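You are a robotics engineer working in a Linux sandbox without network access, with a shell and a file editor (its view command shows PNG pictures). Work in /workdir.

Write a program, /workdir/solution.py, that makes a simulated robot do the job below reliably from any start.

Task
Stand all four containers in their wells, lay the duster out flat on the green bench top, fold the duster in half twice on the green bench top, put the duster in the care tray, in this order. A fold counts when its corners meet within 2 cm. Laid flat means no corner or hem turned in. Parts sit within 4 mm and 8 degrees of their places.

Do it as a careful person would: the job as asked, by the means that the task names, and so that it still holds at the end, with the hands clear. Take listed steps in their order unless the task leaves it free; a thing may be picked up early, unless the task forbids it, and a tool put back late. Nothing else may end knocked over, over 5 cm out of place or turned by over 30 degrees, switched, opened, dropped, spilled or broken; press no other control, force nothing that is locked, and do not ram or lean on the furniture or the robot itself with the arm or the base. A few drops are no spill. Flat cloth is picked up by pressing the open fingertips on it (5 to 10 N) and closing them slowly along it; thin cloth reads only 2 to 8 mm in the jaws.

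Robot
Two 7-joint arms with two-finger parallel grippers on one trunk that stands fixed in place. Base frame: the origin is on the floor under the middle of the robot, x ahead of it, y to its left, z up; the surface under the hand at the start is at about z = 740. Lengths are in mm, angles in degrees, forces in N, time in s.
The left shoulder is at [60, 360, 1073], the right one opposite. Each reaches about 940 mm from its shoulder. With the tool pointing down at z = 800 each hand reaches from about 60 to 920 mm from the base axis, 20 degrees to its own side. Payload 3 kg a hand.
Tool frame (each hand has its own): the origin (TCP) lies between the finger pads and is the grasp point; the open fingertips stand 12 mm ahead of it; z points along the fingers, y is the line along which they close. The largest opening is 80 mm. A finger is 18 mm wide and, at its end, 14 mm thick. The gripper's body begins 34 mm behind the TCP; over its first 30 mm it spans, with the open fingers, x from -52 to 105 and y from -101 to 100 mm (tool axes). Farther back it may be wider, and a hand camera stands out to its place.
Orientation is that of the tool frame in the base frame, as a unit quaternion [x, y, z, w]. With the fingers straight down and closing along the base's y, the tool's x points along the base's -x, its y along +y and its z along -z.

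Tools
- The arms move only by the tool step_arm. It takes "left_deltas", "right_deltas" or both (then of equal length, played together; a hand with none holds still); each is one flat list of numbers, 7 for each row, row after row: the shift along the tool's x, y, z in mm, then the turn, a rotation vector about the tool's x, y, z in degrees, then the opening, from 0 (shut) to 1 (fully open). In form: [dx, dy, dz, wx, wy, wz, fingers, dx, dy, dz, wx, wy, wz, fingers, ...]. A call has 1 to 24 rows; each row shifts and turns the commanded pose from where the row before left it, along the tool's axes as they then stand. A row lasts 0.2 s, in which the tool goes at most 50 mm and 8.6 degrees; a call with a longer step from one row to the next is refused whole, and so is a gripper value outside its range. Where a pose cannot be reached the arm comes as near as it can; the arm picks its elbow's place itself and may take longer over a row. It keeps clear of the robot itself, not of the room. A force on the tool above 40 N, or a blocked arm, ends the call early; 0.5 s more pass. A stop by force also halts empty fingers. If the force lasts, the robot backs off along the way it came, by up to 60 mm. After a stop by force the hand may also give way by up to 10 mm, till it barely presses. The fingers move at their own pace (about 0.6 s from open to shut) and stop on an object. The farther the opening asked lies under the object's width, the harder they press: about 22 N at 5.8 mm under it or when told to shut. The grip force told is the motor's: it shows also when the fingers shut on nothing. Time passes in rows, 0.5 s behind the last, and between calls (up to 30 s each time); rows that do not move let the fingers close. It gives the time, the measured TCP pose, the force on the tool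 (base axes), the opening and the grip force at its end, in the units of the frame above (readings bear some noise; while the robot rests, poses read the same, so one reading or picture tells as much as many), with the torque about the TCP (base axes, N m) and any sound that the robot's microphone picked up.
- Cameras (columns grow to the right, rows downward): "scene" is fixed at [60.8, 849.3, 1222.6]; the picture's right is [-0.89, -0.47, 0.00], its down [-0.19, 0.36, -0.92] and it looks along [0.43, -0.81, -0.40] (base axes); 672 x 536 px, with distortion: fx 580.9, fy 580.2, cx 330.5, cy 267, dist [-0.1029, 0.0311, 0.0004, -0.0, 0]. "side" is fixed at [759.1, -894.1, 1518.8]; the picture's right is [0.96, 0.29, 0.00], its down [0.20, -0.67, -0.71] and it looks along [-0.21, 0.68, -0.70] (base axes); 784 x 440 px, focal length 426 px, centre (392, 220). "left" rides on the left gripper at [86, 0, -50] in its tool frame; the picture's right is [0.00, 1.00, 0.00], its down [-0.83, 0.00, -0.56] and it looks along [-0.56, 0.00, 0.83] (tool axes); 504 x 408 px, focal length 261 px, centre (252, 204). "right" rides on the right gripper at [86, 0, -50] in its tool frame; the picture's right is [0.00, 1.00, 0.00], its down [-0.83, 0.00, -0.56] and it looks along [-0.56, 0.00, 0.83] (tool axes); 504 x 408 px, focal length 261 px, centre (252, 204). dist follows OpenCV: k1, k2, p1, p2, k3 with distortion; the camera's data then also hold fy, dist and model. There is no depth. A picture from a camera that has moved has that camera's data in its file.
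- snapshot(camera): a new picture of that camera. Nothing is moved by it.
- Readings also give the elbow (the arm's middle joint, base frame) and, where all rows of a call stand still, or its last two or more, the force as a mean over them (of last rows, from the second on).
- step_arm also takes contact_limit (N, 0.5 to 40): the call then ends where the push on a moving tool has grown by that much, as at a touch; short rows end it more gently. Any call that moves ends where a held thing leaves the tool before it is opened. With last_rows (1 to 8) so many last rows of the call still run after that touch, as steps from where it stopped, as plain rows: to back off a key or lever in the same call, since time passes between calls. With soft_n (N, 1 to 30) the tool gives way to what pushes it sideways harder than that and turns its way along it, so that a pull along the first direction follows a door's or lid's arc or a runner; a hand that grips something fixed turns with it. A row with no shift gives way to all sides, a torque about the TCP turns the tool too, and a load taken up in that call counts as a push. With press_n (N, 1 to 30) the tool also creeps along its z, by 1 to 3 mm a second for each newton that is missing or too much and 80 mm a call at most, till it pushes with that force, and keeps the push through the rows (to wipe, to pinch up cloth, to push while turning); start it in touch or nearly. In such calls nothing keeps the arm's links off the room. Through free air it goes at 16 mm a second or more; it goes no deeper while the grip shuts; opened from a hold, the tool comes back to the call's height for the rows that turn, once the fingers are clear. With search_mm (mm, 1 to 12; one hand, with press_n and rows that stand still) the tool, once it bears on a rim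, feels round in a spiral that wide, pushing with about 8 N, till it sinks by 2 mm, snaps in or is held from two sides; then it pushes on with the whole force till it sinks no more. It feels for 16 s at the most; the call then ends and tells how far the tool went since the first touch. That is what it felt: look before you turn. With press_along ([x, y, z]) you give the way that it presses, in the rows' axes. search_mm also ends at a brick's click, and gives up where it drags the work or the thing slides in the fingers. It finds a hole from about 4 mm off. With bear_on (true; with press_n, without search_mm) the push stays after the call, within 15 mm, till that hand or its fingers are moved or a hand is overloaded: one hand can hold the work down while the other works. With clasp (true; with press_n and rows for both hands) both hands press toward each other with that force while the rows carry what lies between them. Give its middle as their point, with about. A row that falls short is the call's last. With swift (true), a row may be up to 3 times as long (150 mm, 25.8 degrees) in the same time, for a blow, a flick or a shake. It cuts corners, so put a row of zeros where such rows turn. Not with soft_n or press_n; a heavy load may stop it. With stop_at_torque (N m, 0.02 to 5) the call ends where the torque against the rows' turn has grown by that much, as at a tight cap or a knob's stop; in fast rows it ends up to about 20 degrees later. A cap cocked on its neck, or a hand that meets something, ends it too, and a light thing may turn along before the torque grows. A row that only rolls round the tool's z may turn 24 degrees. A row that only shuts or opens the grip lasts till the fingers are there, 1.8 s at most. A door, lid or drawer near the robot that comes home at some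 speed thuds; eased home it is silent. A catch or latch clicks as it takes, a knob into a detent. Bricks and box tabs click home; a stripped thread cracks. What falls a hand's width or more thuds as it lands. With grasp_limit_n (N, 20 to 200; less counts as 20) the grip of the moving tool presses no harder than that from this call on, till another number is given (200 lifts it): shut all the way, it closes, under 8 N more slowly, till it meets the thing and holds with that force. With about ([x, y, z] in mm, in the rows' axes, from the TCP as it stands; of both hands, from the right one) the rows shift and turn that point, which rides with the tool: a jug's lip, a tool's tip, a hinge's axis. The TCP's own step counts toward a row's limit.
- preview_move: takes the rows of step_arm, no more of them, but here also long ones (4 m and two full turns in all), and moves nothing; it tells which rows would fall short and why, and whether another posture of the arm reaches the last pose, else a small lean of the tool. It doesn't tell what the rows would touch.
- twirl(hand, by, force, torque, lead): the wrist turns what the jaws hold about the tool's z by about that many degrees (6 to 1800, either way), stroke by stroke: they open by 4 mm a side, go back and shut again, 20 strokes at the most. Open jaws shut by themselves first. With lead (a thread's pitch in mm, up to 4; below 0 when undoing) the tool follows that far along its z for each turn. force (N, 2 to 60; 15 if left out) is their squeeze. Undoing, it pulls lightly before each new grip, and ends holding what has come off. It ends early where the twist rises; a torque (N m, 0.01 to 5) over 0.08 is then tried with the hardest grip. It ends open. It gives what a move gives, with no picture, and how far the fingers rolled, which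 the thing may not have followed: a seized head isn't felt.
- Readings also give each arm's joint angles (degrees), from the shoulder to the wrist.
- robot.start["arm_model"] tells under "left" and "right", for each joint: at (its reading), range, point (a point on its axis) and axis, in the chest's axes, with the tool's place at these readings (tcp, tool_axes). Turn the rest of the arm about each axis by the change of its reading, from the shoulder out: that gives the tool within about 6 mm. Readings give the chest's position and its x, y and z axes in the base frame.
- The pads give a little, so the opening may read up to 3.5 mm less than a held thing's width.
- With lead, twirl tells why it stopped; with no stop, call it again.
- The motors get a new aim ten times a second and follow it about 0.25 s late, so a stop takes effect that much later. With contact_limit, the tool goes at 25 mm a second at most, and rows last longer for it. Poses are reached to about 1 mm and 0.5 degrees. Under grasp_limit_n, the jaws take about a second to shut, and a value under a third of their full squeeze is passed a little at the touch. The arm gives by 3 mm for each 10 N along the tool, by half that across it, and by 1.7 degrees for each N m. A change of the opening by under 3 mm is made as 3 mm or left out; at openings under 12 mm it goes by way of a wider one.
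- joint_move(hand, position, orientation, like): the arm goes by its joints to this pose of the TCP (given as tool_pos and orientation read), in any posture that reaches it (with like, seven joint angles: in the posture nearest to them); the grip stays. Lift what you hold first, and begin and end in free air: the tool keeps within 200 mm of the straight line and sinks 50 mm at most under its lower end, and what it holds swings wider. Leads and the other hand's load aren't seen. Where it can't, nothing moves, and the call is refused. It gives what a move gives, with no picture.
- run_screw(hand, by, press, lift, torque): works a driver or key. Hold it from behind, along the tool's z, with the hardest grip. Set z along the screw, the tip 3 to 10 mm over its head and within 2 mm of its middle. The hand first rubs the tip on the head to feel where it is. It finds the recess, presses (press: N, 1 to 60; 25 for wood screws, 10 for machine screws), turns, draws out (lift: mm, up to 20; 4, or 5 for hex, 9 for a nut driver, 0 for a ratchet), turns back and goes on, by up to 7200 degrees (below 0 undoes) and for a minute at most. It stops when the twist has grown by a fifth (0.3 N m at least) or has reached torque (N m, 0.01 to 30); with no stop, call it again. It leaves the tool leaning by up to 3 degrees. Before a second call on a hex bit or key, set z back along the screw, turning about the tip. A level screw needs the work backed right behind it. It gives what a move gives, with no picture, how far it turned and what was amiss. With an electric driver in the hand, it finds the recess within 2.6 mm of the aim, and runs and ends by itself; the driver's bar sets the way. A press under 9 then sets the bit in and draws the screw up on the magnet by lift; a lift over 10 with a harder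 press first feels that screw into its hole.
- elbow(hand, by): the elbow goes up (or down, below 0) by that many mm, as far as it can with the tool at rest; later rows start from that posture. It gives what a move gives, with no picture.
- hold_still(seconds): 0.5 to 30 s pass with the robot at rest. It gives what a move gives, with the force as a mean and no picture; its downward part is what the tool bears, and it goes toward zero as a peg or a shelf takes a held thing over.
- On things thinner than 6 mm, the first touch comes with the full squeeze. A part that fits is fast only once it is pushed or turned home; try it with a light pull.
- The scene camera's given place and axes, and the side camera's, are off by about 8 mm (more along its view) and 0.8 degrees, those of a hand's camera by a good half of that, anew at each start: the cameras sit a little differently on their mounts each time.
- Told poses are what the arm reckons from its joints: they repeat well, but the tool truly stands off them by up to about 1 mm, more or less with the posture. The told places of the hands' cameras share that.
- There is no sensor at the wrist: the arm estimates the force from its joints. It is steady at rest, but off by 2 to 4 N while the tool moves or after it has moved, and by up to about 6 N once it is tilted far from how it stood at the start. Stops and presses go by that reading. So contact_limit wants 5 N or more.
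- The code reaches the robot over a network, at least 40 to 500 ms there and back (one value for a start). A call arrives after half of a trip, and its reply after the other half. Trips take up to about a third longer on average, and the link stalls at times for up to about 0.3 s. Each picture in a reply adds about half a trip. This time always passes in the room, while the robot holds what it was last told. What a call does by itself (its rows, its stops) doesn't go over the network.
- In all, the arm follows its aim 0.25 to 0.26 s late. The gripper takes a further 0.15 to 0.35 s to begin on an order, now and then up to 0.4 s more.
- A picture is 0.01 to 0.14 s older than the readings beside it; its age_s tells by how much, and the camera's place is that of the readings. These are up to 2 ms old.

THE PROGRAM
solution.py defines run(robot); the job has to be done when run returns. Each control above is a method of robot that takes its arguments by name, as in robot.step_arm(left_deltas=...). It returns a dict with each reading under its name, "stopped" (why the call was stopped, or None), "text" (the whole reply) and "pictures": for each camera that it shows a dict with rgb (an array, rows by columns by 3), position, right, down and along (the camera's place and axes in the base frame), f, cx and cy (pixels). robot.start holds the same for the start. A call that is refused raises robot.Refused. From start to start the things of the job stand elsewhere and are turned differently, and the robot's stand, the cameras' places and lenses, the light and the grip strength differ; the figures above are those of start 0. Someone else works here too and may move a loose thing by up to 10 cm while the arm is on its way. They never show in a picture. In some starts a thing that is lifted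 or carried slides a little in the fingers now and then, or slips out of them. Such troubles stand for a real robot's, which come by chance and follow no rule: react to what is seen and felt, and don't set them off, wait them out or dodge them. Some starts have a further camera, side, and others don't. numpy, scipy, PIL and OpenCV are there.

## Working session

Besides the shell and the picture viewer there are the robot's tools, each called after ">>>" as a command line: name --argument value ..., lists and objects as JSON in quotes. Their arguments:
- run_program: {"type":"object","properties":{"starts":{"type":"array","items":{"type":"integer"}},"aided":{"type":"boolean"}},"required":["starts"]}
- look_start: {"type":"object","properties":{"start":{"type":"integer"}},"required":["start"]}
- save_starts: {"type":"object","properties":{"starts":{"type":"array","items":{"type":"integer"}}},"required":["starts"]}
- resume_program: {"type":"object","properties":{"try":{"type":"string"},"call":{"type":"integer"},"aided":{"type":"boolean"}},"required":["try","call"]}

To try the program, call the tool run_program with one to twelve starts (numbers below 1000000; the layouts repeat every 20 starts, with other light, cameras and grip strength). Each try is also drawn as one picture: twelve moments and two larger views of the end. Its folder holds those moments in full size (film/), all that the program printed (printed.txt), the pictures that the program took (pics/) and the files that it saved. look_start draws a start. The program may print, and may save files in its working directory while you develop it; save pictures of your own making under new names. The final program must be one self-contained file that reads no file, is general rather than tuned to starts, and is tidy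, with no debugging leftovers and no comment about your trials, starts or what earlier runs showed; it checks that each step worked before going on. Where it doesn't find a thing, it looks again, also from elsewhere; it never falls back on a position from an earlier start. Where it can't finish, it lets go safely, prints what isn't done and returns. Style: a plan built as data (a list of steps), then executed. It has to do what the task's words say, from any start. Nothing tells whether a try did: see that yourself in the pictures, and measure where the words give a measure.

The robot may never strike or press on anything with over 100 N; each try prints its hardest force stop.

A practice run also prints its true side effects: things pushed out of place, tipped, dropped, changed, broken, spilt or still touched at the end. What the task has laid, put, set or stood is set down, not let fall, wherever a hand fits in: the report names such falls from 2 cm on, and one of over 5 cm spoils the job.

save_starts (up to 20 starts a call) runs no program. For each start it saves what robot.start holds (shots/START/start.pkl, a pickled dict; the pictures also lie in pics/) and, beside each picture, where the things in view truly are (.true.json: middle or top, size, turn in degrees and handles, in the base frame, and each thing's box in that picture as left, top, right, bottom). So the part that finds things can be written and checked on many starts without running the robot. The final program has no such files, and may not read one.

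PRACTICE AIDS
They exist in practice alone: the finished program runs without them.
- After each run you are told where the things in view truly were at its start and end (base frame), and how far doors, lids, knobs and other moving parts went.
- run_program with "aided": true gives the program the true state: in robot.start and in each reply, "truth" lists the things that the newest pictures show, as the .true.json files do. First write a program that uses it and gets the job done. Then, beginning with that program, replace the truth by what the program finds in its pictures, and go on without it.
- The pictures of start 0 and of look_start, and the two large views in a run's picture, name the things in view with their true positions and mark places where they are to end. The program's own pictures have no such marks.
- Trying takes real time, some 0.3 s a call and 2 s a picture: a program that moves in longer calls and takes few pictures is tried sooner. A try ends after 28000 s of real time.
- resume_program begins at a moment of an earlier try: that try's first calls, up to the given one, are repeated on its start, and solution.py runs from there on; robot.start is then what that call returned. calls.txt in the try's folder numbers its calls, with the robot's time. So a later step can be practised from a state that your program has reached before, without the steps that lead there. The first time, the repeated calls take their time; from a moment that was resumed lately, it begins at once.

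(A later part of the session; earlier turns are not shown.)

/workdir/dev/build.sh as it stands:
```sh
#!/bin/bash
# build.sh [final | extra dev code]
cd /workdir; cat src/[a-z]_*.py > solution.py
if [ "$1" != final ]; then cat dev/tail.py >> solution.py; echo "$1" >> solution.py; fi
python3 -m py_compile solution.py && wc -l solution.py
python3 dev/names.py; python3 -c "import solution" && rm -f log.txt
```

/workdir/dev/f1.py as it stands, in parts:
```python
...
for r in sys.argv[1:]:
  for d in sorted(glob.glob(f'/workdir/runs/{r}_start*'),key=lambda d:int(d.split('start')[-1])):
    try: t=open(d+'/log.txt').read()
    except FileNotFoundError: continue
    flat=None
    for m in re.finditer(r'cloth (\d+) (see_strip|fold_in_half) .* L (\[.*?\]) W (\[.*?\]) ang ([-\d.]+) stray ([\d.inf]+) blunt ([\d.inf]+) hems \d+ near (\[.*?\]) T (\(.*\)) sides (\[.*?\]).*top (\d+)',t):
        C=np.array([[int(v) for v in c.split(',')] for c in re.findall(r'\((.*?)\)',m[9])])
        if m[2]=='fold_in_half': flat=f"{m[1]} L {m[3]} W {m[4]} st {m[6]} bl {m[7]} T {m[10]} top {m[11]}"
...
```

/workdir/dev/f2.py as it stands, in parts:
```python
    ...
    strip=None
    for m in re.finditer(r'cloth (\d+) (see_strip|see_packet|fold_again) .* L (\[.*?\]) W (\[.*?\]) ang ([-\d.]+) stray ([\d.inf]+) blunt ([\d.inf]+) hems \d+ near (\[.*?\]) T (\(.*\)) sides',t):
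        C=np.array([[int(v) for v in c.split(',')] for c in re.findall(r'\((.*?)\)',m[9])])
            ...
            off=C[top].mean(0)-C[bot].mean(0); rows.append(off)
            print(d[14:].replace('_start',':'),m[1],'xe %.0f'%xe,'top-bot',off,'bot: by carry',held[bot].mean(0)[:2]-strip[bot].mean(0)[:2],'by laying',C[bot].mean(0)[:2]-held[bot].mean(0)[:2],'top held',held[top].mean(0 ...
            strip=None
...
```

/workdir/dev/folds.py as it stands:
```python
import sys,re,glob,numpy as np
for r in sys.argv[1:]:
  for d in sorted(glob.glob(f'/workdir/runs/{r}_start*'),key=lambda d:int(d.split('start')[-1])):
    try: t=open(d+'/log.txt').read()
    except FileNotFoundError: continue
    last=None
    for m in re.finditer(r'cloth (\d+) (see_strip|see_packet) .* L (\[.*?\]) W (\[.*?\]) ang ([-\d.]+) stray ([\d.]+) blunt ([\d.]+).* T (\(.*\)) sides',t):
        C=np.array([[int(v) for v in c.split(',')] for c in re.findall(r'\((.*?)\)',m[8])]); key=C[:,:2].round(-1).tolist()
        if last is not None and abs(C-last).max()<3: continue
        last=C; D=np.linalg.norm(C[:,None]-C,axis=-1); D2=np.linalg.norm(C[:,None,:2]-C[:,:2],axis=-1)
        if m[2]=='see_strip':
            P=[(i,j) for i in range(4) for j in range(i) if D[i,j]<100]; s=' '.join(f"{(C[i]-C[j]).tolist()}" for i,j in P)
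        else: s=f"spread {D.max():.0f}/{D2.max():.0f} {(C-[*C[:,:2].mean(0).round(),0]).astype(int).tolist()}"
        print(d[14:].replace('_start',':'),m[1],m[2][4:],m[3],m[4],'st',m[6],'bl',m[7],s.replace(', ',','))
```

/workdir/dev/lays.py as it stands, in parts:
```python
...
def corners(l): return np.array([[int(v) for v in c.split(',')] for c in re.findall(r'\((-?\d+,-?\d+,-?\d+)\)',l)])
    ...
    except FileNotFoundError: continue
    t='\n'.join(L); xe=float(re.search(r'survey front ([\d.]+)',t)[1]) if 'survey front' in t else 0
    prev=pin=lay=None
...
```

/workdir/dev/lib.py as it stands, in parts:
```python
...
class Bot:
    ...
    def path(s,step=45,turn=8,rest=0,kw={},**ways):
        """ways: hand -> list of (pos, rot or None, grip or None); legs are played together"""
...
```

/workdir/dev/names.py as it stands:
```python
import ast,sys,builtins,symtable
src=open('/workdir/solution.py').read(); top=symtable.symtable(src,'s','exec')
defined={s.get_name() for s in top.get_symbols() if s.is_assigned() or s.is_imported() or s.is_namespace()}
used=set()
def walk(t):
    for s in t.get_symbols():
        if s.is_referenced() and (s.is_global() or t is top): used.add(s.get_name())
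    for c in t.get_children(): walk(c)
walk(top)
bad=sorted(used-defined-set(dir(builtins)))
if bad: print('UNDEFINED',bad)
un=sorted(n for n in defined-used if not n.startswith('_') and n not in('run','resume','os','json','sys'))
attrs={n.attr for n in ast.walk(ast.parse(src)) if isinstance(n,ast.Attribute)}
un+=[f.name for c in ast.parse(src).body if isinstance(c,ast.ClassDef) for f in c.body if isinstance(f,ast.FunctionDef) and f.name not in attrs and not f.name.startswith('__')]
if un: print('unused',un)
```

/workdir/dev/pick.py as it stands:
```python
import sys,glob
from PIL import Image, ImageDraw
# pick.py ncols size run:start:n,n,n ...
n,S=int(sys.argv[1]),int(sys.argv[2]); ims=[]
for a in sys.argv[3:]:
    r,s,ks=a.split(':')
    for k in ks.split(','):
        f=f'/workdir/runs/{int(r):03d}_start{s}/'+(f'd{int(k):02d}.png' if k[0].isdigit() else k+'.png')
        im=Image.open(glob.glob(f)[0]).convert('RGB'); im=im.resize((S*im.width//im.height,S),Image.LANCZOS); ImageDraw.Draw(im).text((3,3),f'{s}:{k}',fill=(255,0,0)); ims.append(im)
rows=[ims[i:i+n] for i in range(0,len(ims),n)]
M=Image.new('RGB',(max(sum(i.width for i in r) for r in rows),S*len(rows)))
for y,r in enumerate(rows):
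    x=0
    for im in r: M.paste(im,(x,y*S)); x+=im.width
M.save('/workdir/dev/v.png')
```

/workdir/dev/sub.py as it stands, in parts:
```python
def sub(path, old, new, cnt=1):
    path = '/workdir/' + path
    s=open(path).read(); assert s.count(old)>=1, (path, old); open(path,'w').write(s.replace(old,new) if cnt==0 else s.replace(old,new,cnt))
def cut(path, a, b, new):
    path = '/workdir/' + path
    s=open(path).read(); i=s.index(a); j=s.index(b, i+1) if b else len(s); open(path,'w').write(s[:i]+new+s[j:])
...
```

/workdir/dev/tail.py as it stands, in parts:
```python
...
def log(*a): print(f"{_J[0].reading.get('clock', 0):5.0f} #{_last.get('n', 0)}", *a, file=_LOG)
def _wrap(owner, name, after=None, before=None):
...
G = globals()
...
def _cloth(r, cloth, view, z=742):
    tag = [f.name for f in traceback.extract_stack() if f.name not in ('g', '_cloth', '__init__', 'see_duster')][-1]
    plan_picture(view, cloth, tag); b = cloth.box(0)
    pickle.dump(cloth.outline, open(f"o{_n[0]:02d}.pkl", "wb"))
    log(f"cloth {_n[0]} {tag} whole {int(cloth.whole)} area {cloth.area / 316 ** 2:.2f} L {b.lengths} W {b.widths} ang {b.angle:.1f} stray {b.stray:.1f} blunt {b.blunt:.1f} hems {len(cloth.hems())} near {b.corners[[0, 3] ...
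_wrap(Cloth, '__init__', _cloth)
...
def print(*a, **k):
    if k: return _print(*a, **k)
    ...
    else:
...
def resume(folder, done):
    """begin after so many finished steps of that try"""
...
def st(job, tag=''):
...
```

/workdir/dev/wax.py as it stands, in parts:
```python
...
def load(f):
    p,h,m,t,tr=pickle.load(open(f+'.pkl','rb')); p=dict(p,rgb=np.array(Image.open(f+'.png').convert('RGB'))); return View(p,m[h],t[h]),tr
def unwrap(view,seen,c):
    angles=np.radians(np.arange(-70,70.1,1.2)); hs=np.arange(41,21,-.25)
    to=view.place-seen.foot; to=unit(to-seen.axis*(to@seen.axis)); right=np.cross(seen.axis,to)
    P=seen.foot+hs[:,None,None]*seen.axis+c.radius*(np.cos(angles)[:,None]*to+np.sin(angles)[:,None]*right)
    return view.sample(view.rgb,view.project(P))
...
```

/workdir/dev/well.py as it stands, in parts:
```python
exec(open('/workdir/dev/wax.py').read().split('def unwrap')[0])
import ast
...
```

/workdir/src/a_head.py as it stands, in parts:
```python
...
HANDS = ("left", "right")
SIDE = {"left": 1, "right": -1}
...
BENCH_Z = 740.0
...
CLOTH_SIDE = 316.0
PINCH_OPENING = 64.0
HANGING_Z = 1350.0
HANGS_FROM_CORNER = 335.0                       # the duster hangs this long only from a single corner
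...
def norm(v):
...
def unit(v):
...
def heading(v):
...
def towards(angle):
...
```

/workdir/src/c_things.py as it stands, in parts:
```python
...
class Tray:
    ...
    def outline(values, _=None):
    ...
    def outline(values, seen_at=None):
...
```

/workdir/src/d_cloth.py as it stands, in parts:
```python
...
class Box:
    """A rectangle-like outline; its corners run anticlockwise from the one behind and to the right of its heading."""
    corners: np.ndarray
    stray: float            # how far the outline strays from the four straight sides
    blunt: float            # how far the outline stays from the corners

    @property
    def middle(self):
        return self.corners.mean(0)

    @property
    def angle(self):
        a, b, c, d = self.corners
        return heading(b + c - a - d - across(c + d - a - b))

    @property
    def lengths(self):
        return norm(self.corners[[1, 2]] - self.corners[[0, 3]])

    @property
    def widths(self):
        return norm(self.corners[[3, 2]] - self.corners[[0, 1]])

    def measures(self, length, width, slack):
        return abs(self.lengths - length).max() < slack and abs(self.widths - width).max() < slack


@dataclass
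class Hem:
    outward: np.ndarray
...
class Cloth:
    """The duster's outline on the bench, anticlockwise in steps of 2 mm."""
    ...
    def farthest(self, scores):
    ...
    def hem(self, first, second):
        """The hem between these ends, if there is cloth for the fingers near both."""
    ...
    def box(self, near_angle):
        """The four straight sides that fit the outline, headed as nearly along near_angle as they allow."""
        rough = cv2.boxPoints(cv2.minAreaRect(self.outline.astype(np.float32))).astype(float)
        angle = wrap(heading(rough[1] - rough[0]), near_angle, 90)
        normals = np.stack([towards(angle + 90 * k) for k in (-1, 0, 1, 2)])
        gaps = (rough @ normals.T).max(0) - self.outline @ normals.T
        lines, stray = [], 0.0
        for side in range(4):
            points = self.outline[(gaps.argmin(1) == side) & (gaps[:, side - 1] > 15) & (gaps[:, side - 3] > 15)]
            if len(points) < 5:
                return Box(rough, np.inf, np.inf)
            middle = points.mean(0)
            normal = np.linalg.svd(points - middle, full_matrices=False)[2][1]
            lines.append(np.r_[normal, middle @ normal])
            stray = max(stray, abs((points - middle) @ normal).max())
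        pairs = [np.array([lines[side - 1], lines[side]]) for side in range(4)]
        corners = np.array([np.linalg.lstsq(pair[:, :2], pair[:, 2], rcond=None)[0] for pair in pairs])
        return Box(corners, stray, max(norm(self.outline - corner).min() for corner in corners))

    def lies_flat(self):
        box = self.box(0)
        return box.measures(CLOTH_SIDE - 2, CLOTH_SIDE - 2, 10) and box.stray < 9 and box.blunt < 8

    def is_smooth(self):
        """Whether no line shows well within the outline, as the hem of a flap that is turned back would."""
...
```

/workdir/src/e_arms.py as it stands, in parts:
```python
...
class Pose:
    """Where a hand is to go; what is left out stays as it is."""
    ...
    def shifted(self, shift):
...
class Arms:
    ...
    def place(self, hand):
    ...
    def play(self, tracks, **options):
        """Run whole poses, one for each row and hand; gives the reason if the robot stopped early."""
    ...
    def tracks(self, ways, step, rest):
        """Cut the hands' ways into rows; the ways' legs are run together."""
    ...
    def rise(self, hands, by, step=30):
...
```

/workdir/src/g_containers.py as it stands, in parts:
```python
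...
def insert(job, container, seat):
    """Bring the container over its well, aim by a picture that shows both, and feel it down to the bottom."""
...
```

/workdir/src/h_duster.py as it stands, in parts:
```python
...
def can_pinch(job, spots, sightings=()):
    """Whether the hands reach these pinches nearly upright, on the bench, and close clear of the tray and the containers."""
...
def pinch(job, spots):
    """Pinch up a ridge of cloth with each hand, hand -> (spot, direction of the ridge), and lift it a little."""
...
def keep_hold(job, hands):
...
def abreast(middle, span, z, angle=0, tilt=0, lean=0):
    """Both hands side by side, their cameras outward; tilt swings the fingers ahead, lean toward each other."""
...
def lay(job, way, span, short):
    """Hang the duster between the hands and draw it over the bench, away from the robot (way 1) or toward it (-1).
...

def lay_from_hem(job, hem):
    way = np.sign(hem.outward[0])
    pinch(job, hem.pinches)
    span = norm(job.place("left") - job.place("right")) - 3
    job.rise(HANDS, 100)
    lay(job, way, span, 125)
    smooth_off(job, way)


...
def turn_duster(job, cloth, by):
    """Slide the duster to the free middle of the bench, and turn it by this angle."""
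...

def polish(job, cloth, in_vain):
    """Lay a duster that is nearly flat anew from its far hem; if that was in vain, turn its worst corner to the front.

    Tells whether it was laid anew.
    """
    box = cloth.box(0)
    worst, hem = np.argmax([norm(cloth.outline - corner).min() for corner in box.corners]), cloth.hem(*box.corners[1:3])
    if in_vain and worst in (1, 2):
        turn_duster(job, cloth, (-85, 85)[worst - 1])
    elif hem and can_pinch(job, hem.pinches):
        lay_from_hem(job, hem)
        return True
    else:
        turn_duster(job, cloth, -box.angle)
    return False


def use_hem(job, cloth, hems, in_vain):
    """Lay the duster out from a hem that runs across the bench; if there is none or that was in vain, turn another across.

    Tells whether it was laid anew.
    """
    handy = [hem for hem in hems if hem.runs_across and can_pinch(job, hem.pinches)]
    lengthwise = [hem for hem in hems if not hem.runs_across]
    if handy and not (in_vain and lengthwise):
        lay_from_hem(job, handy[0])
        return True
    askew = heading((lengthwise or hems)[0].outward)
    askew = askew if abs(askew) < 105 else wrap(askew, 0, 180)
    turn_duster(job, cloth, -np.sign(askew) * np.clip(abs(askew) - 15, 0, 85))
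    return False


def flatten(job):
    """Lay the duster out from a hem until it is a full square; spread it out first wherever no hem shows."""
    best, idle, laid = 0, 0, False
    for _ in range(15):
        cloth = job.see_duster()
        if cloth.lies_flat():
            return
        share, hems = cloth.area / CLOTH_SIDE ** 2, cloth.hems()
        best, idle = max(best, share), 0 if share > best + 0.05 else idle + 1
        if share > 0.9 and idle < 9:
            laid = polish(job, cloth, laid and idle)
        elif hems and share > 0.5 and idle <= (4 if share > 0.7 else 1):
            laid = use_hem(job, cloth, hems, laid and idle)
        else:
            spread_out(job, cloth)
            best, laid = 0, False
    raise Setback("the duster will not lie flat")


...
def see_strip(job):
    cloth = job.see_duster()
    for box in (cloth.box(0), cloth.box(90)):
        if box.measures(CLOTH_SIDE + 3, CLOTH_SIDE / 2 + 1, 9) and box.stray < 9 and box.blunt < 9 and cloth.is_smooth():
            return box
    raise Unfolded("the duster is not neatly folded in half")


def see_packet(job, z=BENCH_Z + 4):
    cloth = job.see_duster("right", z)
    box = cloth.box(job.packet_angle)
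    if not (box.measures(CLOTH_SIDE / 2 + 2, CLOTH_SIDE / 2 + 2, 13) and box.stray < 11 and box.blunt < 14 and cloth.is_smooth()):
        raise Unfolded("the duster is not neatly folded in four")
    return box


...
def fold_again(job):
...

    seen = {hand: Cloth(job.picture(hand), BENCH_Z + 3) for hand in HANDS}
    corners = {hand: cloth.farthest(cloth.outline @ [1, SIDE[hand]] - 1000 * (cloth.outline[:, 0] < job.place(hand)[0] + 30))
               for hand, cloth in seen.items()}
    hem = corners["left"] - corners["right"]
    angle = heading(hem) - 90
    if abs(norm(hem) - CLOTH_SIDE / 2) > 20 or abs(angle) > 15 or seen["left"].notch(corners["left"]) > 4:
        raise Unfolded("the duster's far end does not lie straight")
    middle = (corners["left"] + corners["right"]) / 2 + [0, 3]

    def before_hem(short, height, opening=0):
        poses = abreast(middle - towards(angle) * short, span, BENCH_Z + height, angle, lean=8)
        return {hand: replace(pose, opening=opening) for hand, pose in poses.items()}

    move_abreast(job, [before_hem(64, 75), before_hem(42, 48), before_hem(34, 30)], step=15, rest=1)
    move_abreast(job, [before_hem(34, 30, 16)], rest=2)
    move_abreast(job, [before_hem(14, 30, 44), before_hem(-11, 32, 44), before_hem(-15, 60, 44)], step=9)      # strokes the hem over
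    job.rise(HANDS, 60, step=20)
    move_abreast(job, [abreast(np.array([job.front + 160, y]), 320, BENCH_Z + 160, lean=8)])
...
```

```bash
cd /workdir; cat > dev/f3.py <<'E'
exec(open('/workdir/dev/wax.py').read().split('def unwrap')[0])
np.set_printoptions(precision=0,suppress=True,linewidth=200)
rows=[]
def cl(d,n):
    c=Cloth.__new__(Cloth); c.outline=pickle.load(open(f'{d}/o{n:02d}.pkl','rb')); return c
for r in sys.argv[1:]:
  for d in sorted(glob.glob(f'/workdir/runs/{r}_start*'),key=lambda d:int(d.split('start')[-1])):
    try: t=open(d+'/log.txt').read()
    except FileNotFoundError: continue
    xe=float(re.search(r'survey front ([\d.]+)',t)[1]); strip=None
    for m in re.finditer(r'cloth (\d+) (see_strip|see_packet|fold_again) .* L (\[.*?\]) W (\[.*?\]) ang ([-\d.]+) stray ([\d.inf]+) blunt ([\d.inf]+) hems \d+ near (\[.*?\]) T (\(.*\)) sides',t):
        C=np.array([[int(v) for v in c.split(',')] for c in re.findall(r'\((.*?)\)',m[9])])
        if m[2]=='see_strip': strip=C; sn=int(m[1])
        elif m[2]=='fold_again': held=C
        elif strip is not None:
            o=np.argsort(strip[:,0]); top,bot=o[:2],o[2:]
            try: box=cl(d,sn).box(0)
            except FileNotFoundError: continue
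            far={'left':box.corners[2],'right':box.corners[1]}; seen={'left':cl(d,sn+1),'right':cl(d,sn+2)}
            co={h:c.farthest(c.outline@[1,SIDE[h]]-1000*(c.outline[:,0]<xe+226)) for h,c in seen.items()}
            drag=[far[h][0]-co[h][0] for h in HANDS]; over=xe-box.corners[[3,0],0]
            off=C[top].mean(0)-C[bot].mean(0); sp=norm(C[:,None]-C).max(); bias=0 if r>='085' else -3
            ang=heading(co['left']-co['right'])-90
            print(d[14:].replace('_start',':'),'drag',np.array(drag),'over',over,'ang %.0f -> %s'%(ang,m[5]),'L',m[3],'top-bot',off+[bias,0,0],'x',C[[*bot,*top],0]-C[bot,0].max(),'spread %.0f'%sp)
            if sp<40: rows.append([*drag,*over,off[0]+bias,ang,float(m[5])])
            strip=None
R=np.array(rows); np.set_printoptions(precision=2)
for cols in ([0],[0,1],[0,2],[0,1,2,3]):
    X=np.c_[R[:,cols],np.ones(len(R))]; w=np.linalg.lstsq(X,R[:,4],rcond=None)[0]; print(cols,w,'sd',(X@w-R[:,4]).std(),'max',abs(X@w-R[:,4]).max(),'raw sd',R[:,4].std())
E
python3 dev/f3.py 078 080 085
```

```text
078:0 drag [5. 8.] over [18. 16.] ang -1 -> -1.1 L [158.6 158.6] top-bot [-7. -2.  3.] x [-2  0 -8 -2] spread 9
078:1 drag [10.  6.] over [18. 14.] ang 1 -> 0.6 L [157.9 161.6] top-bot [-0. -6.  2.] x [-4  0 -1  2] spread 10
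078:4 drag [22. 14.] over [19. 16.] ang 4 -> 5.6 L [148.8 142. ] top-bot [-54. -12.  19.] x [ -4   0 -60 -46] spread 65
078:5 drag [29. 28.] over [15. 17.] ang 0 -> -1.6 L [160.8 160. ] top-bot [-6.  5. 12.] x [ -4   0 -25  16] spread 47
078:6 drag [4. 4.] over [18. 17.] ang -0 -> -0.1 L [158.9 160.7] top-bot [-10.  -2.   4.] x [-3  0 -9 -9] spread 11
078:7 drag [6. 5.] over [15. 17.] ang 1 -> 2.5 L [156.6 159.5] top-bot [-2. -4.  3.] x [-2  0 -1  1] spread 7
078:9 drag [6. 7.] over [18. 18.] ang -1 -> -4.6 L [157.8 164.6] top-bot [-2. -5.  5.] x [-1  0 -2  2] spread 12
078:10 drag [9. 4.] over [20. 17.] ang 0 -> -2.7 L [156.3 161.7] top-bot [-6. -5.  4.] x [ -2   0   4 -11] spread 16
078:11 drag [5. 7.] over [20. 15.] ang 0 -> -3.6 L [157.5 159.2] top-bot [-5. -4.  5.] x [-3  0 -8  1] spread 10
078:11 drag [15.  8.] over [19. 18.] ang 4 -> -1.1 L [154.5 163.4] top-bot [-3. -3.  4.] x [-1  0  5 -6] spread 12
078:12 drag [8. 5.] over [20. 18.] ang 2 -> -0.5 L [154.4 165.5] top-bot [-2. -5.  4.] x [ 0 -1 -1  3] spread 9
078:14 drag [14.  7.] over [16. 16.] ang 2 -> -2.1 L [158.3 163.8] top-bot [-5. -4.  2.] x [-1  0 -8  3] spread 11
078:18 drag [15.  8.] over [19. 16.] ang 4 -> 9.3 L [152.  165.3] top-bot [-25. -13.   8.] x [ -3   0 -63  16] spread 82
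080:22 drag [17. 13.] over [20. 13.] ang 1 -> 1.1 L [159.6 161.1] top-bot [ 6. -4.  3.] x [-7  0  4  7] spread 14
080:24 drag [13.  4.] over [19. 15.] ang 2 -> -1.0 L [156.4 167.9] top-bot [ 1. -2.  3.] x [-6  0 -4  6] spread 12
080:25 drag [18. 14.] over [19. 18.] ang 2 -> -4.4 L [156.5 165.1] top-bot [ 3. -6.  4.] x [0 0 3 9] spread 11
080:28 drag [20. 11.] over [16. 14.] ang 3 -> -1.3 L [156.6 162.1] top-bot [ 2. -6.  5.] x [-2  0  0  7] spread 11
080:31 drag [4. 7.] over [18. 17.] ang -1 -> -2.4 L [158.5 163.8] top-bot [ 0. -6.  9.] x [-2  0 -1  6] spread 19
080:33 drag [5. 6.] over [18. 16.] ang -0 -> 0.7 L [159.5 157.4] top-bot [-5. -4.  2.] x [-4  0 -1 -7] spread 10
080:35 drag [14. 10.] over [20. 16.] ang 2 -> -4.0 L [157.7 162.2] top-bot [-2. -0.  3.] x [-5  0 -3  1] spread 7
080:36 drag [16.  5.] over [20. 16.] ang 5 -> 4.3 L [156.9 163.8] top-bot [10. -4.  2.] x [-4  0 14  8] spread 18
080:37 drag [4. 9.] over [16. 18.] ang -0 -> 1.7 L [155.6 161.6] top-bot [ 0. -5.  4.] x [-1  0  1  4] spread 9
080:38 drag [7. 7.] over [17. 17.] ang 1 -> 0.0 L [157.2 162. ] top-bot [-1. -6.  4.] x [-3  0 -2  3] spread 9
080:39 drag [9. 9.] over [18. 16.] ang 0 -> -1.0 L [155.9 157.7] top-bot [-6. -1.  4.] x [-1  0 -6  0] spread 8
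085:61 drag [16.  9.] over [16. 17.] ang 3 -> 13.5 L [154.1 161.9] top-bot [17. -1.  2.] x [-2  0 13 19] spread 21
085:61 drag [13. 13.] over [16. 18.] ang -0 -> 3.4 L [156.5 163.2] top-bot [ 2. -3.  4.] x [-4  0 -3  4] spread 10
085:63 drag [13. 10.] over [21. 15.] ang 1 -> -3.0 L [157.7 163.7] top-bot [ 0. -0.  6.] x [-3  0 -3  1] spread 8
085:64 drag [3. 5.] over [19. 16.] ang -0 -> -0.9 L [154.9 161. ] top-bot [-1. -3.  4.] x [-2  0 -4  0] spread 8
085:66 drag [17.  4.] over [19. 16.] ang 4 -> 0.2 L [156.2 167. ] top-bot [-2.  4.  4.] x [ -8   0   3 -16] spread 19
085:70 drag [31. 13.] over [18. 15.] ang 6 -> 9.1 L [152.5 165.3] top-bot [ 13. -10.  10.] x [-1  0  3 22] spread 29
085:72 drag [18. 11.] over [19. 18.] ang 4 -> 7.9 L [158.8 161.5] top-bot [12. -1.  2.] x [ 0  0  9 14] spread 14
085:73 drag [18. 14.] over [21. 16.] ang 1 -> -8.3 L [155.5 163.8] top-bot [-2.  0.  6.] x [-3  0  1 -9] spread 12
085:75 drag [5. 7.] over [20. 16.] ang -0 -> 0.4 L [159.9 160.2] top-bot [-12.   2.   3.] x [ -1   0 -15 -11] spread 16
085:77 drag [16. 13.] over [20. 15.] ang 1 -> -3.8 L [156.3 166. ] top-bot [4. 3. 4.] x [-8  0 -3  3] spread 12
085:79 drag [3. 1.] over [17. 15.] ang -1 -> -0.3 L [156.9 163. ] top-bot [-12.  -1.   4.] x [ -6   0 -15 -15] spread 16
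[0] [ 0.7  -8.34] sd 4.816439783326491 max 14.508496081795258 raw sd 6.584171805122874
[0, 1] [ 0.62  0.23 -9.35] sd 4.775601167217615 max 14.52125618817576 raw sd 6.584171805122874
[0, 2] [ 0.72 -0.53  1.26] sd 4.752960187285723 max 13.40232634088367 raw sd 6.584171805122874
[0, 1, 2, 3] [  0.69   0.2   -0.46   0.78 -14.08] sd 4.6082489798958495 max 12.749285580812778 raw sd 6.584171805122874
```

```bash
cd /workdir; python3 dev/folds.py 06{0..9} 07{0..9} 080 085 | grep packet | python3 -c "
import sys,re
R=[]
for l in sys.stdin:
    m=re.search(r'st ([\d.]+) bl ([\d.]+) spread (\d+)/(\d+)',l)
    if m: R.append((float(m[1]),float(m[2]),int(m[3]),int(m[4]),l.split(' st ')[0]))
print(len(R))
for r in sorted(R):
    if r[0]>4 or r[1]>7.5 or r[3]>=18: print(r)
"
```

```text
126
(1.5, 4.1, 23, 21, '071:5 27 packet [157.7 158.2] [159.5 159.1]')
(1.6, 4.6, 20, 20, '071:4 29 packet [162.1 154.8] [159.6 157.7]')
(1.6, 8.7, 15, 15, '085:75 23 packet [157.6 155.6] [162.6 159.8]')
(1.9, 4.1, 23, 21, '071:5 28 packet [157.6 158.8] [159. 159.]')
(2.0, 8.4, 12, 8, '078:9 14 packet [159.9 159.1] [164.9 158.6]')
(2.1, 6.7, 19, 19, '085:70 27 packet [168.6 154.8] [158.1 160.4]')
(2.4, 4.2, 21, 21, '085:61 13 packet [154.1 161.9] [162.8 154. ]')
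(2.4, 5.4, 20, 19, '071:4 27 packet [158.8 158.7] [162.4 157.5]')
(2.4, 6.5, 19, 19, '085:66 20 packet [156.2 167. ] [158.4 163.8]')
(2.5, 4.6, 18, 18, '080:36 11 packet [156.9 163.8] [161.9 155.3]')
(2.5, 5.9, 19, 19, '080:36 14 packet [161.1 156. ] [162.6 158.8]')
(2.5, 7.7, 10, 9, '078:1 13 packet [157.6 159.9] [163.6 159.4]')
(2.6, 6.1, 19, 19, '071:4 28 packet [159.  159.4] [162.5 157.3]')
(3.0, 6.5, 20, 20, '085:61 16 packet [162.3 154.4] [165.  156.3]')
(3.2, 6.8, 20, 20, '085:66 23 packet [159.8 163.7] [167.7 158.1]')
(3.3, 6.5, 20, 20, '085:66 24 packet [160.2 164.7] [166.9 157.6]')
(3.4, 5.6, 65, 61, '078:4 18 packet [148.8 142. ] [163.4 157.8]')
(3.7, 12.7, 22, 21, '085:70 26 packet [159.6 160.1] [166.1 156.2]')
(3.9, 6.8, 81, 79, '078:18 13 packet [165.  150.6] [159.4 161.8]')
(4.5, 11.7, 23, 23, '085:70 25 packet [160.2 160.4] [166.8 156.7]')
(4.6, 7.6, 82, 81, '078:18 10 packet [152.  165.3] [161.5 155.7]')
(4.8, 2.9, 13, 12, '078:11 30 packet [165.2 156.5] [162.5 172.7]')
(4.8, 8.5, 19, 16, '074:3 15 packet [157.8 159.5] [164.3 157.9]')
(5.3, 6.9, 24, 22, '071:5 29 packet [159.  156.8] [162.9 159.7]')
(5.3, 6.9, 82, 81, '078:18 12 packet [161.5 155.3] [165.6 151.9]')
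(5.3, 9.0, 22, 22, '085:66 25 packet [160.7 156.1] [166.2 158.8]')
(6.8, 8.5, 21, 21, '085:61 17 packet [162.1 155.4] [155.  163.9]')
(6.8, 12.2, 29, 24, '085:70 22 packet [152.5 165.3] [161.6 160.1]')
(11.1, 13.3, 47, 46, '078:5 15 packet [160.8 160. ] [163.1 158.8]')
(11.7, 12.5, 10, 10, '078:11 32 packet [151.5 172.8] [ 61.3 106.3]')
(12.2, 6.1, 9, 9, '078:11 16 packet [156.1 161.9] [159.1 171.1]')
```

```bash
cd /workdir; cp -r src dev/src_085; cat > /tmp/e.py <<'E'
import sys; sys.path.insert(0,'/workdir/dev')
from sub import *
sub(D,'''    blunt: float            # how far the outline stays from the corners
''','''    blunt: np.ndarray       # how far the outline stays from each corner
''')
sub(D,"return Box(rough, np.inf, np.inf)","return Box(rough, np.inf, np.full(4, np.inf))")
sub(D,"return Box(corners, stray, max(norm(self.outline - corner).min() for corner in corners))","return Box(corners, stray, norm(self.outline - corners[:, None]).min(1))")
sub(D,'''    def measures(self, length, width, slack):
        return abs(self.lengths - length).max() < slack and abs(self.widths - width).max() < slack
''','''    def measures(self, length, width, slack):
        return abs(self.lengths - length).max() < slack and abs(self.widths - width).max() < slack

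    def is_neat(self, stray, blunt):
        return self.stray < stray and self.blunt.max() < blunt
''')
sub(D,"and box.stray < 9 and box.blunt < 8","and box.is_neat(9, SHARP_CORNER)")
sub(A,"PINCH_OPENING = 64.0\n","SHARP_CORNER = 8.0                              # a corner that is blunter than this is turned in\nPINCH_OPENING = 64.0\n")
sub(H,"if box.measures(CLOTH_SIDE + 3, CLOTH_SIDE / 2 + 1, 9) and box.stray < 9 and box.blunt < 9 and cloth.is_smooth():",
      "if box.measures(CLOTH_SIDE + 1, CLOTH_SIDE / 2 + 1, 7.5) and box.is_neat(9, 9) and cloth.is_smooth():")
sub(H,"and box.stray < 11 and box.blunt < 14 and cloth.is_smooth()","and box.is_neat(5, 9.5) and cloth.is_smooth()")
sub(H,'''def lay_from_hem(job, hem):
    way = np.sign(hem.outward[0])
    pinch(job, hem.pinches)
    span = norm(job.place("left") - job.place("right")) - 3
    job.rise(HANDS, 100)
    lay(job, way, span, 125)
''','''def tauten(job, span):
    """Move the hands apart, to this span at most, until the hem between them is taut; this pulls a kink out of it."""
    apart = job.place("left") - job.place("right")
    ways = {hand: [Pose(job.place(hand) + unit(apart) * SIDE[hand] * max(span - norm(apart), 1) / 2)] for hand in HANDS}
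    job.play(job.tracks(ways, 1.5, 0), contact_limit=12)
    keep_hold(job, HANDS)


def lay_from_hem(job, hem, whole=False):
    way = np.sign(hem.outward[0])
    pinch(job, hem.pinches)
    if whole:
        tauten(job, CLOTH_SIDE - 22)
    span = norm(job.place("left") - job.place("right")) - (8 if whole else 3)
    job.rise(HANDS, 100)
    lay(job, way, span, 125)
''')
cut(H,"def polish(job, cloth, in_vain):","def use_hem(",'''def polish(job, cloth, laid, idle):
    """Lay a duster that is nearly flat anew from its far hem; tells whether it was laid.

    What is turned in has to hang free for that, so it is turned instead if a far corner is blunt or laying was in vain.
    """
    box = cloth.box(0)
    (right, left), hem = box.blunt[1:3], cloth.hem(*box.corners[1:3])
    if laid and (idle or max(right, left) > SHARP_CORNER):
        turn_duster(job, cloth, 85 if left > max(right, SHARP_CORNER) else -85)
    elif hem and can_pinch(job, hem.pinches):
        lay_from_hem(job, hem, whole=True)
        return True
    else:
        turn_duster(job, cloth, -box.angle)
    return False


''')
sub(H,"laid = polish(job, cloth, laid and idle)","laid = polish(job, cloth, laid, idle)")
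sub(H,'''    def before_hem(short, height, opening=0):
        poses = abreast(middle - towards(angle) * short, span, BENCH_Z + height, angle, lean=8)
        return {hand: replace(pose, opening=opening) for hand, pose in poses.items()}
''','''    drawn_in = {"left": far_left[0] - corners["left"][0], "right": far_right[0] - corners["right"][0]}

    def before_hem(short, height, opening=0):
        """The more cloth a hand drew in between its fingers, the shorter it stops."""
        poses = abreast(middle - towards(angle) * short, span, BENCH_Z + height, angle, lean=8)
        return {hand: replace(pose, opening=opening).shifted([np.clip(10 - drawn_in[hand], -14, 7) * 0.75, 0, 0]) for hand, pose in poses.items()}
''')
sub(H,'''    middle = (corners["left"] + corners["right"]) / 2 + [0, 3]

''','''    middle = (corners["left"] + corners["right"]) / 2 + [0, 3]
''')
sub(T,"blunt {b.blunt:.1f}","blunt {b.blunt.max():.1f}")
E
python3 /tmp/e.py; sed -n '/^def fold_again/,/^def line_up_packet/p' src/h_duster.py; grep -n "cloth 7 " runs/085_start78/log.txt | cut -c1-80; grep -n "cloth \(10\|25\) " runs/085_start71/log.txt | cut -c1-80; sed -n 490,497p runs/085_start78/calls.txt | cut -c1-150
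cat > dev/x_res.py <<'E'
def resume_by_clock(table):
    global run
    inner = run
    def run(robot):
        resume(*table[min(table, key=lambda t: abs(t - robot.start['clock']))]); inner(robot)
_wrap(G, 'tauten', lambda r, job, s: st(job, '  taut span %.0f' % norm(job.place('left') - job.place('right'))), lambda job, s: st(job, '  slack span %.0f' % norm(job.place('left') - job.place('right'))))
E
dev/build.sh "$(cat dev/x_res.py)
resume_by_clock({874: ('085_start78', 5), 843: ('085_start71', 5)}); LIMIT=420; del PLAN[6:]"
```

```text
def fold_again(job):
    """Take the strip's near end with both hands, carry it over, and lay it on the far end."""
    near_right, far_right, far_left, near_left = line_up_strip(job).corners
    y, span = (near_left[1] + near_right[1]) / 2, 134

    def stations(*stops):
        return [abreast(np.array([job.front + inward, y]), span, BENCH_Z + height, tilt=tilt, lean=8) for inward, height, tilt in stops]

    scoop(job, {hand: (y + SIDE[hand] * span / 2, attitude(-90 * SIDE[hand], 8)) for hand in HANDS}, 7)
    move_abreast(job, stations((10, 75, 15), (55, 110, 10), (135, 120, 0), (166, 110, 0), (196, 92, 0)), step=20, rest=1)
    keep_hold(job, HANDS)

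    seen = {hand: Cloth(job.picture(hand), BENCH_Z + 3) for hand in HANDS}
    corners = {hand: cloth.farthest(cloth.outline @ [1, SIDE[hand]] - 1000 * (cloth.outline[:, 0] < job.place(hand)[0] + 30))
               for hand, cloth in seen.items()}
    hem = corners["left"] - corners["right"]
    angle = heading(hem) - 90
    if abs(norm(hem) - CLOTH_SIDE / 2) > 20 or abs(angle) > 15 or seen["left"].notch(corners["left"]) > 4:
        raise Unfolded("the duster's far end does not lie straight")
    middle = (corners["left"] + corners["right"]) / 2 + [0, 3]
    drawn_in = {"left": far_left[0] - corners["left"][0], "right": far_right[0] - corners["right"][0]}

    def before_hem(short, height, opening=0):
        """The more cloth a hand drew in between its fingers, the shorter it stops."""
        poses = abreast(middle - towards(angle) * short, span, BENCH_Z + height, angle, lean=8)
        return {hand: replace(pose, opening=opening).shifted([np.clip(10 - drawn_in[hand], -14, 7) * 0.75, 0, 0]) for hand, pose in poses.items()}

    move_abreast(job, [before_hem(64, 75), before_hem(42, 48), before_hem(34, 30)], step=15, rest=1)
    move_abreast(job, [before_hem(34, 30, 16)], rest=2)
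    move_abreast(job, [before_hem(14, 30, 44), before_hem(-11, 32, 44), before_hem(-15, 60, 44)], step=9)      # strokes the hem over
    job.rise(HANDS, 60, step=20)
    move_abreast(job, [abreast(np.array([job.front + 160, y]), 320, BENCH_Z + 160, lean=8)])
    job.park("left")
    job.duster_at, job.packet_angle = middle - [CLOTH_SIDE / 4, 0], 0
    see_packet(job)


def line_up_packet(job):
157:  874 #494 cloth 7 flatten whole 1 area 0.93 L [322.7 288.1] W [301.8 310.8]
131:  843 #381 cloth 10 flatten whole 1 area 0.97 L [315.3 306.4] W [317.5 307.8
215: 1695 #681 cloth 25 flatten whole 1 area 1.00 L [316.2 316.8] W [315.3 315.5
490 866.5 s step_arm
491 868.0 s step_arm
492 870.8 s step_arm
493 874.2 s step_arm
494 874.3 s snapshot
495 878.3 s step_arm
496 880.0 s step_arm
497 890.6 s step_arm
2087 solution.py
unused ['load_state']
```

>>> resume_program --try "085_start78" --call 494 --aided true

```text
start 78: the program ran to its end; ended at 876 s after 1 calls; force stops 0; side effects: none; picture: runs/086_start78/film.png
truly, at the start (base frame, mm): light oil bottle middle [756.0, 77.0, 790.0], turned -45.0 degrees; metal polish pot middle [642.0, 225.0, 766.0], turned -124.0 degrees; grease tub middle [446.0, 138.0, 770.0], turned -174.0 degrees; wax stick middle [588.0, -13.0, 771.0], turned 153.0 degrees; duster middle [587.0, -112.0, 762.0], its own corners [[590.0, -110.0, 741.0], [526.0, -20.0, 760.0], [517.0, -166.0, 760.0], [624.0, -250.0, 741.0]], 27% lying open; green bench top top [560.0, -185.0, 740.0], turned 90.0 degrees; care tray top [454.0, -500.0, 748.0], turned 90.0 degrees; light switch rocker middle [833.0, 100.0, 1193.0], turned to 7.0 degrees (shut -7.0, open 7.0); care tray middle [485.0, -500.0, 754.0], turned -90.0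 degrees; door lever middle [872.0, 462.0, 1021.0], turned to -0.0 degrees (shut 0.0, open 40.0)
truly, at the end (base frame, mm): light oil bottle middle [600.0, -414.0, 798.0], turned 45.0 degrees; metal polish pot middle [601.0, -476.0, 774.0], turned -50.0 degrees; grease tub middle [602.0, -539.0, 778.0], turned -115.0 degrees; wax stick middle [602.0, -591.0, 779.0], turned -147.0 degrees; duster middle [480.0, 8.0, 742.0], its own corners [[330.0, -153.0, 742.0], [647.0, -137.0, 744.0], [616.0, 174.0, 745.0], [338.0, 161.0, 741.0]], 96% lying open; green bench top top [560.0, -185.0, 740.0], turned 90.0 degrees; care tray top [454.0, -500.0, 748.0], turned 90.0 degrees; light switch rocker middle [833.0, 100.0, 1193.0], turned to 7.0 degrees (shut -7.0, open 7.0)
truly, parts that move: light switch rocker turns from -7 (shut) to 7 (open) degrees: 7 at the start, 7 to 7 on the way, 7 at the end; door lever turns from 0 (shut) to 40 (open) degrees: -0 at the start, -0 to -0 on the way, -0 at the end
TIME
last done: stand the oil bottle in its well; setbacks 0; end 876s real 1017s cpu 1
```

```bash
cd /workdir; ls -dt runs/* | head -2; cut -c1-250 $(ls -dt runs/* | head -1)/log.txt
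```

```text
runs/086_start78
runs/085_start71
  874 #152 == done: survey the bench
  874 #152 == done: stand the wax stick in its well
  874 #152 == done: stand the grease tub in its well
  874 #152 == done: stand the polish pot in its well
  874 #152 == done: stand the oil bottle in its well
```

```bash
cd /workdir; ls -dt runs/* | head -3; tail -8 solution.py | cut -c1-200; python3 -m py_compile solution.py && echo ok
```

```text
runs/086_start78
runs/085_start71
runs/085_start78
_wrap(G, 'draw_clear', lambda r, job, c, s: log('  drawn clear', job.place('right'), job.place('left')))
def resume_by_clock(table):
    global run
    inner = run
    def run(robot):
        resume(*table[min(table, key=lambda t: abs(t - robot.start['clock']))]); inner(robot)
_wrap(G, 'tauten', lambda r, job, s: st(job, '  taut span %.0f' % norm(job.place('left') - job.place('right'))), lambda job, s: st(job, '  slack span %.0f' % norm(job.place('left') - job.place('right'
resume_by_clock({874: ('085_start78', 5), 843: ('085_start71', 5)}); LIMIT=420; del PLAN[6:]
ok
```

```bash
cd /workdir; python3 - <<'E'
p='dev/x_res.py'; s=open(p).read()
s=s.replace("    def run(robot):\n","    def run(robot):\n        G['_T0'] = time.time()\n"); open(p,'w').write(s)
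E
dev/build.sh "$(cat dev/x_res.py)
resume_by_clock({874: ('085_start78', 5), 843: ('085_start71', 5)}); LIMIT=420; del PLAN[6:]"
```

```text
2088 solution.py
unused ['load_state']
```

>>> resume_program --try "085_start78" --call 494 --aided true

```text
start 78: the program ran to its end; ended at 1169 s after 107 calls; force stops 0; side effects: ca cloth is still touched; picture: runs/087_start78/film.png
truly, at the start (base frame, mm): light oil bottle middle [756.0, 77.0, 790.0], turned -45.0 degrees; metal polish pot middle [642.0, 225.0, 766.0], turned -124.0 degrees; grease tub middle [446.0, 138.0, 770.0], turned -174.0 degrees; wax stick middle [588.0, -13.0, 771.0], turned 153.0 degrees; duster middle [587.0, -112.0, 762.0], its own corners [[590.0, -110.0, 741.0], [526.0, -20.0, 760.0], [517.0, -166.0, 760.0], [624.0, -250.0, 741.0]], 27% lying open; green bench top top [560.0, -185.0, 740.0], turned 90.0 degrees; care tray top [454.0, -500.0, 748.0], turned 90.0 degrees; light switch rocker middle [833.0, 100.0, 1193.0], turned to 7.0 degrees (shut -7.0, open 7.0); care tray middle [485.0, -500.0, 754.0], turned -90.0 degrees; door lever middle [872.0, 462.0, 1021.0], turned to -0.0 degrees (shut 0.0, open 40.0)
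truly, at the end (base frame, mm): light oil bottle middle [600.0, -414.0, 798.0], turned 45.0 degrees; metal polish pot middle [601.0, -476.0, 774.0], turned -50.0 degrees; grease tub middle [602.0, -539.0, 778.0], turned -115.0 degrees; wax stick middle [602.0, -591.0, 779.0], turned -147.0 degrees; duster middle [508.0, 3.0, 747.0], its own corners [[372.0, -164.0, 742.0], [626.0, -146.0, 743.0], [596.0, 173.0, 745.0], [372.0, 153.0, 741.0]], 76% lying open; green bench top top [560.0, -185.0, 740.0], turned 90.0 degrees; care tray top [454.0, -500.0, 748.0], turned 90.0 degrees; care tray middle [485.0, -500.0, 754.0], turned -90.0 degrees
truly, parts that move: light switch rocker turns from -7 (shut) to 7 (open) degrees: 7 at the start, 7 to 7 on the way, 7 at the end; door lever turns from 0 (shut) to 40 (open) degrees: -0 at the start, -0 to -0 on the way, -0 at the end
TIME
last done: stand the oil bottle in its well; setbacks 0; end 1169s real 423s cpu 6
```

```bash
cd /workdir; ls -dt runs/* | head -1; cut -c1-270 $(ls -dt runs/* | head -1)/log.txt
```

```text
runs/087_start78
  874 #152 == done: survey the bench
  874 #152 == done: stand the wax stick in its well
  874 #152 == done: stand the grease tub in its well
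  874 #152 == done: stand the polish pot in its well
  874 #152 == done: stand the oil bottle in its well
  876 #154 cloth 1 flatten whole 0 area 0.92 L [316.6 283.6] W [301.7 311.3] ang 3.6 stray 15.9 blunt 4.9 hems 3 near [44.3 43.3] T (330,-153,2) (647,-137,4) (616,174,5) (338,161,1) sides [317. 313. 278. 314.] max 434 open 0.96 top 22
  877 #156 cloth 2 flatten whole 1 area 0.93 L [323.  288.2] W [301.6 310.6] ang 3.5 stray 14.3 blunt 4.9 hems 3 near [38.1 38.4] T (330,-153,2) (647,-137,4) (616,174,5) (338,161,1) sides [317. 313. 278. 314.] max 434 open 0.96 top 22
  877 #156 pinch {'left': ([577.0, 149.0], 96), 'right': ([609.0, -131.0], 96)}
  894 #160   pinched [3.0, 3.1]
  894 #160   slack span 283 l [577.6 149.9 774.5] F [-0.3, -0.9, 0.9] w 3.0 q [ 19  32   3 124  -4  24 -58] r [ 608.6 -131.   774.2] F [0.0, 0.4, 0.7] w 3.1 q [ 37  37 -14 115  18  29 -86]
  895 #161   taut span 293 l [577.5 155.1 775. ] F [0.9, -2.3, 1.5] w 3.0 q [ 18  32   3 124  -4  24 -59] r [ 609.2 -135.7  773.5] F [-0.7, 2.2, 0.4] w 3.1 q [ 37  37 -14 116  18  29 -86]
  896 #162 lay 1.0 span 285 [[-171,-158,-132],[24,-154,-33],[-13,164,-31],[-175,156,-133]]
  923 #172 cloth 3 flatten whole 1 area 0.94 L [324.6 286.6] W [302.1 312.9] ang -1.8 stray 14.7 blunt 6.5 hems 3 near [36.  67.6] T (332,-141,2) (644,-153,3) (641,163,3) (370,173,1) sides [312. 316. 271. 316.] max 433 open 0.95 top 20
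  923 #172 slide [495.4   1.7   0. ] -> [490.   0. -85.]
  941 #178    joint_move left [-4.1, -31.8, -20.0, 149.7, -11.9, 60.9, -75.6] [ 400.   520.5 1060.2]
  944 #180 cloth 4 flatten whole 1 area 0.94 L [314.7 303.1] W [326.1 287.1] ang 3.7 stray 14.7 blunt 6.5 hems 3 near [59.8 43. ] T (336,151,2) (352,-164,3) (667,-129,3) (652,143,1) sides [315. 317. 272. 316.] max 434 open 0.96 top 20
  944 #180 pinch {'left': ([597.0, 135.0], 95), 'right': ([621.0, -123.0], 95)}
  960 #184   pinched [3.6, 3.1]
  960 #184   slack span 258 l [596.9 134.9 774.7] F [-1.0, -0.3, -1.7] w 3.6 q [ 21  34   2 119  -2  27 -61] r [ 620.7 -122.1  773.7] F [-0.7, 1.1, 0.1] w 3.1 q [ 43  40 -19 111  24  33 -88]
  963 #185   taut span 290 l [595.3 151.2 775.3] F [-1.3, -4.6, -0.6] w 3.6 q [ 20  34   2 121  -2  26 -62] r [ 622.2 -137.6  774.5] F [-1.6, 6.0, -0.9] w 3.1 q [ 41  39 -19 112  24  32 -90]
  964 #186 lay 1.0 span 282 [[-181,158,-132],[-168,-154,-131],[28,-148,-14],[-2,154,-34]]
  991 #196 cloth 5 flatten whole 1 area 0.94 L [301.  302.2] W [325.4 299.7] ang -4.1 stray 18.7 blunt 7.7 hems 3 near [40.7 62.4] T (354,179,1) (333,-136,2) (648,-139,2) (668,138,1) sides [316. 315. 278. 317.] max 433 open 0.95 top 18
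  991 #196 slide [489.8   9.8   0. ] -> [490.   0. -85.]
 1010 #202    joint_move left [-3.9, -31.7, -20.0, 149.6, -12.1, 61.2, -75.4] [ 400.   520.2 1060.5]
 1012 #204 cloth 6 flatten whole 1 area 0.94 L [302.2 325.3] W [304.3 297.5] ang 1.8 stray 15.5 blunt 7.2 hems 3 near [54.  35.9] T (647,152,1) (331,143,2) (353,-168,13) (636,-161,1) sides [316. 312. 283. 313.] max 435 open 0.94 top 19
 1012 #204 pinch {'left': ([609.0, 139.0], 89), 'right': ([602.0, -130.0], 89)}
 1029 #208   pinched [2.9, 3.0]
 1029 #208   slack span 270 l [609.  139.2 773.7] F [-1.1, -0.9, -1.9] w 2.9 q [ 21  36   1 117  -2  28 -68] r [ 601.9 -130.3  773.9] F [-1.7, 0.3, 0.5] w 3.0 q [ 48  38 -23 116  29  31 -86]
 1031 #209   taut span 290 l [609.2 149.4 774.6] F [0.7, -7.7, -1.3] w 2.9 q [ 20  35   1 118  -2  27 -69] r [ 601.5 -140.5  775.3] F [-0.9, 7.2, 0.3] w 3.0 q [ 46  38 -23 117  29  30 -87]
 1033 #210 lay 1.0 span 282 [[10,152,-29],[-182,143,-132],[-165,-171,-133],[5,-168,-29]]
 1059 #220 cloth 7 flatten whole 1 area 0.94 L [291.  318.2] W [309.4 306.2] ang 3.8 stray 14.6 blunt 7.4 hems 3 near [70.8 40. ] T (644,150,1) (334,131,3) (367,-180,13) (643,-164,1) sides [311. 313. 277. 314.] max 431 open 0.94 top 19
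 1059 #220 slide [496.5  -8.4   0. ] -> [490.   0. -85.]
 1077 #226    joint_move left [-4.2, -31.7, -19.8, 149.6, -11.9, 61.1, -75.3] [ 399.9  520.5 1060.5]
 1080 #228 cloth 8 flatten whole 1 area 0.94 L [305.4 307.6] W [292.2 319.7] ang 8.7 stray 12.7 blunt 9.1 hems 2 near [72.  24.5] T (660,-131,1) (615,176,3) (310,116,16) (348,-157,1) sides [310. 311. 276. 313.] max 429 open 0.95 top 19
 1080 #228 pinch {'left': ([577.0, 159.0], 99), 'right': ([620.0, -129.0], 99)}
 1086 #230    joint_move right [-3.9, -31.8, -20.1, 149.7, -11.8, 60.9, -75.3] [ 400.  -519.8 1060.5]
 1102 #234   pinched [3.2, 3.0]
 1102 #234   slack span 293 l [577.  159.5 773.3] F [0.1, 1.1, -1.2] w 3.2 q [ 20  32   1 125  -2  24 -59] r [ 620.2 -129.9  773.3] F [-0.3, 0.4, 0.7] w 3.0 q [ 21  37   1 113  -2  30 -76]
 1102 #235   taut span 294 l [577.  160.8 773.3] F [-0.9, 1.0, -0.9] w 3.2 q [ 20  32   1 125  -2  24 -59] r [ 620.2 -130.   773.2] F [-0.2, 0.4, 0.8] w 3.0 q [ 21  37   1 113  -2  30 -76]
 1104 #236 lay 1.0 span 286 [[28,-153,-32],[-20,155,-32],[-208,115,-117],[-171,-157,-132]]
 1130 #246 cloth 9 flatten whole 1 area 0.90 L [292.4 294.3] W [297.9 316.1] ang -1.2 stray 12.3 blunt 6.6 hems 2 near [50.9 51.4] T (642,-152,1) (648,152,1) (337,154,14) (329,-129,1) sides [304. 311. 283. 314.] max 432 open 0.91 top 21
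 1130 #246 slide [489.3   5.4   0. ] -> [490.   0. -85.]
 1148 #252    joint_move left [-4.1, -31.9, -19.8, 149.9, -12.0, 60.7, -75.4] [ 400.   520.4 1060. ]
 1151 #254 cloth 10 flatten whole 1 area 0.94 L [323.5 297.3] W [299.2 304.8] ang 4.3 stray 13.4 blunt 7.3 hems 3 near [49.1 43.3] T (344,-165,5) (659,-139,1) (624,167,13) (343,148,1) sides [316. 308. 282. 313.] max 434 open 0.94 top 19
 1151 #254 pinch {'left': ([589.0, 144.0], 96), 'right': ([618.0, -131.0], 96)}
 1167 #258   pinched [2.7, 3.2]
 1167 #258   slack span 277 l [588.7 144.5 773.5] F [-3.0, -0.6, -2.4] w 2.7 q [ 21  34   1 121  -2  26 -60] r [ 617.8 -131.3  774.8] F [-1.4, 1.4, -0.8] w 3.2 q [ 29  37  -6 114   7  29 -79]
```

```bash
cd /workdir; python3 dev/pick.py 4 440 87:78:2,4,5,7; sed -n 1,12p runs/087_start78/calls.txt | cut -c1-100; grep -n "^52[0-9]" runs/087_start78/calls.txt | cut -c1-100
```

```text
1 1.7 s step_arm
2 1.8 s snapshot
3 2.0 s snapshot
4 4.2 s step_arm
5 4.2 s snapshot
6 4.5 s snapshot
7 6.3 s step_arm
8 6.4 s snapshot
9 6.7 s snapshot
10 8.6 s step_arm
11 8.7 s snapshot
12 8.9 s snapshot
520:520 941.1 s joint_move
521:521 943.7 s step_arm
522:522 943.7 s snapshot
523:523 947.7 s step_arm
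524:524 949.5 s step_arm
525:525 958.9 s step_arm
526:526 960.0 s step_arm
527:527 963.0 s step_arm
528:528 964.4 s step_arm
529:529 968.4 s step_arm
```

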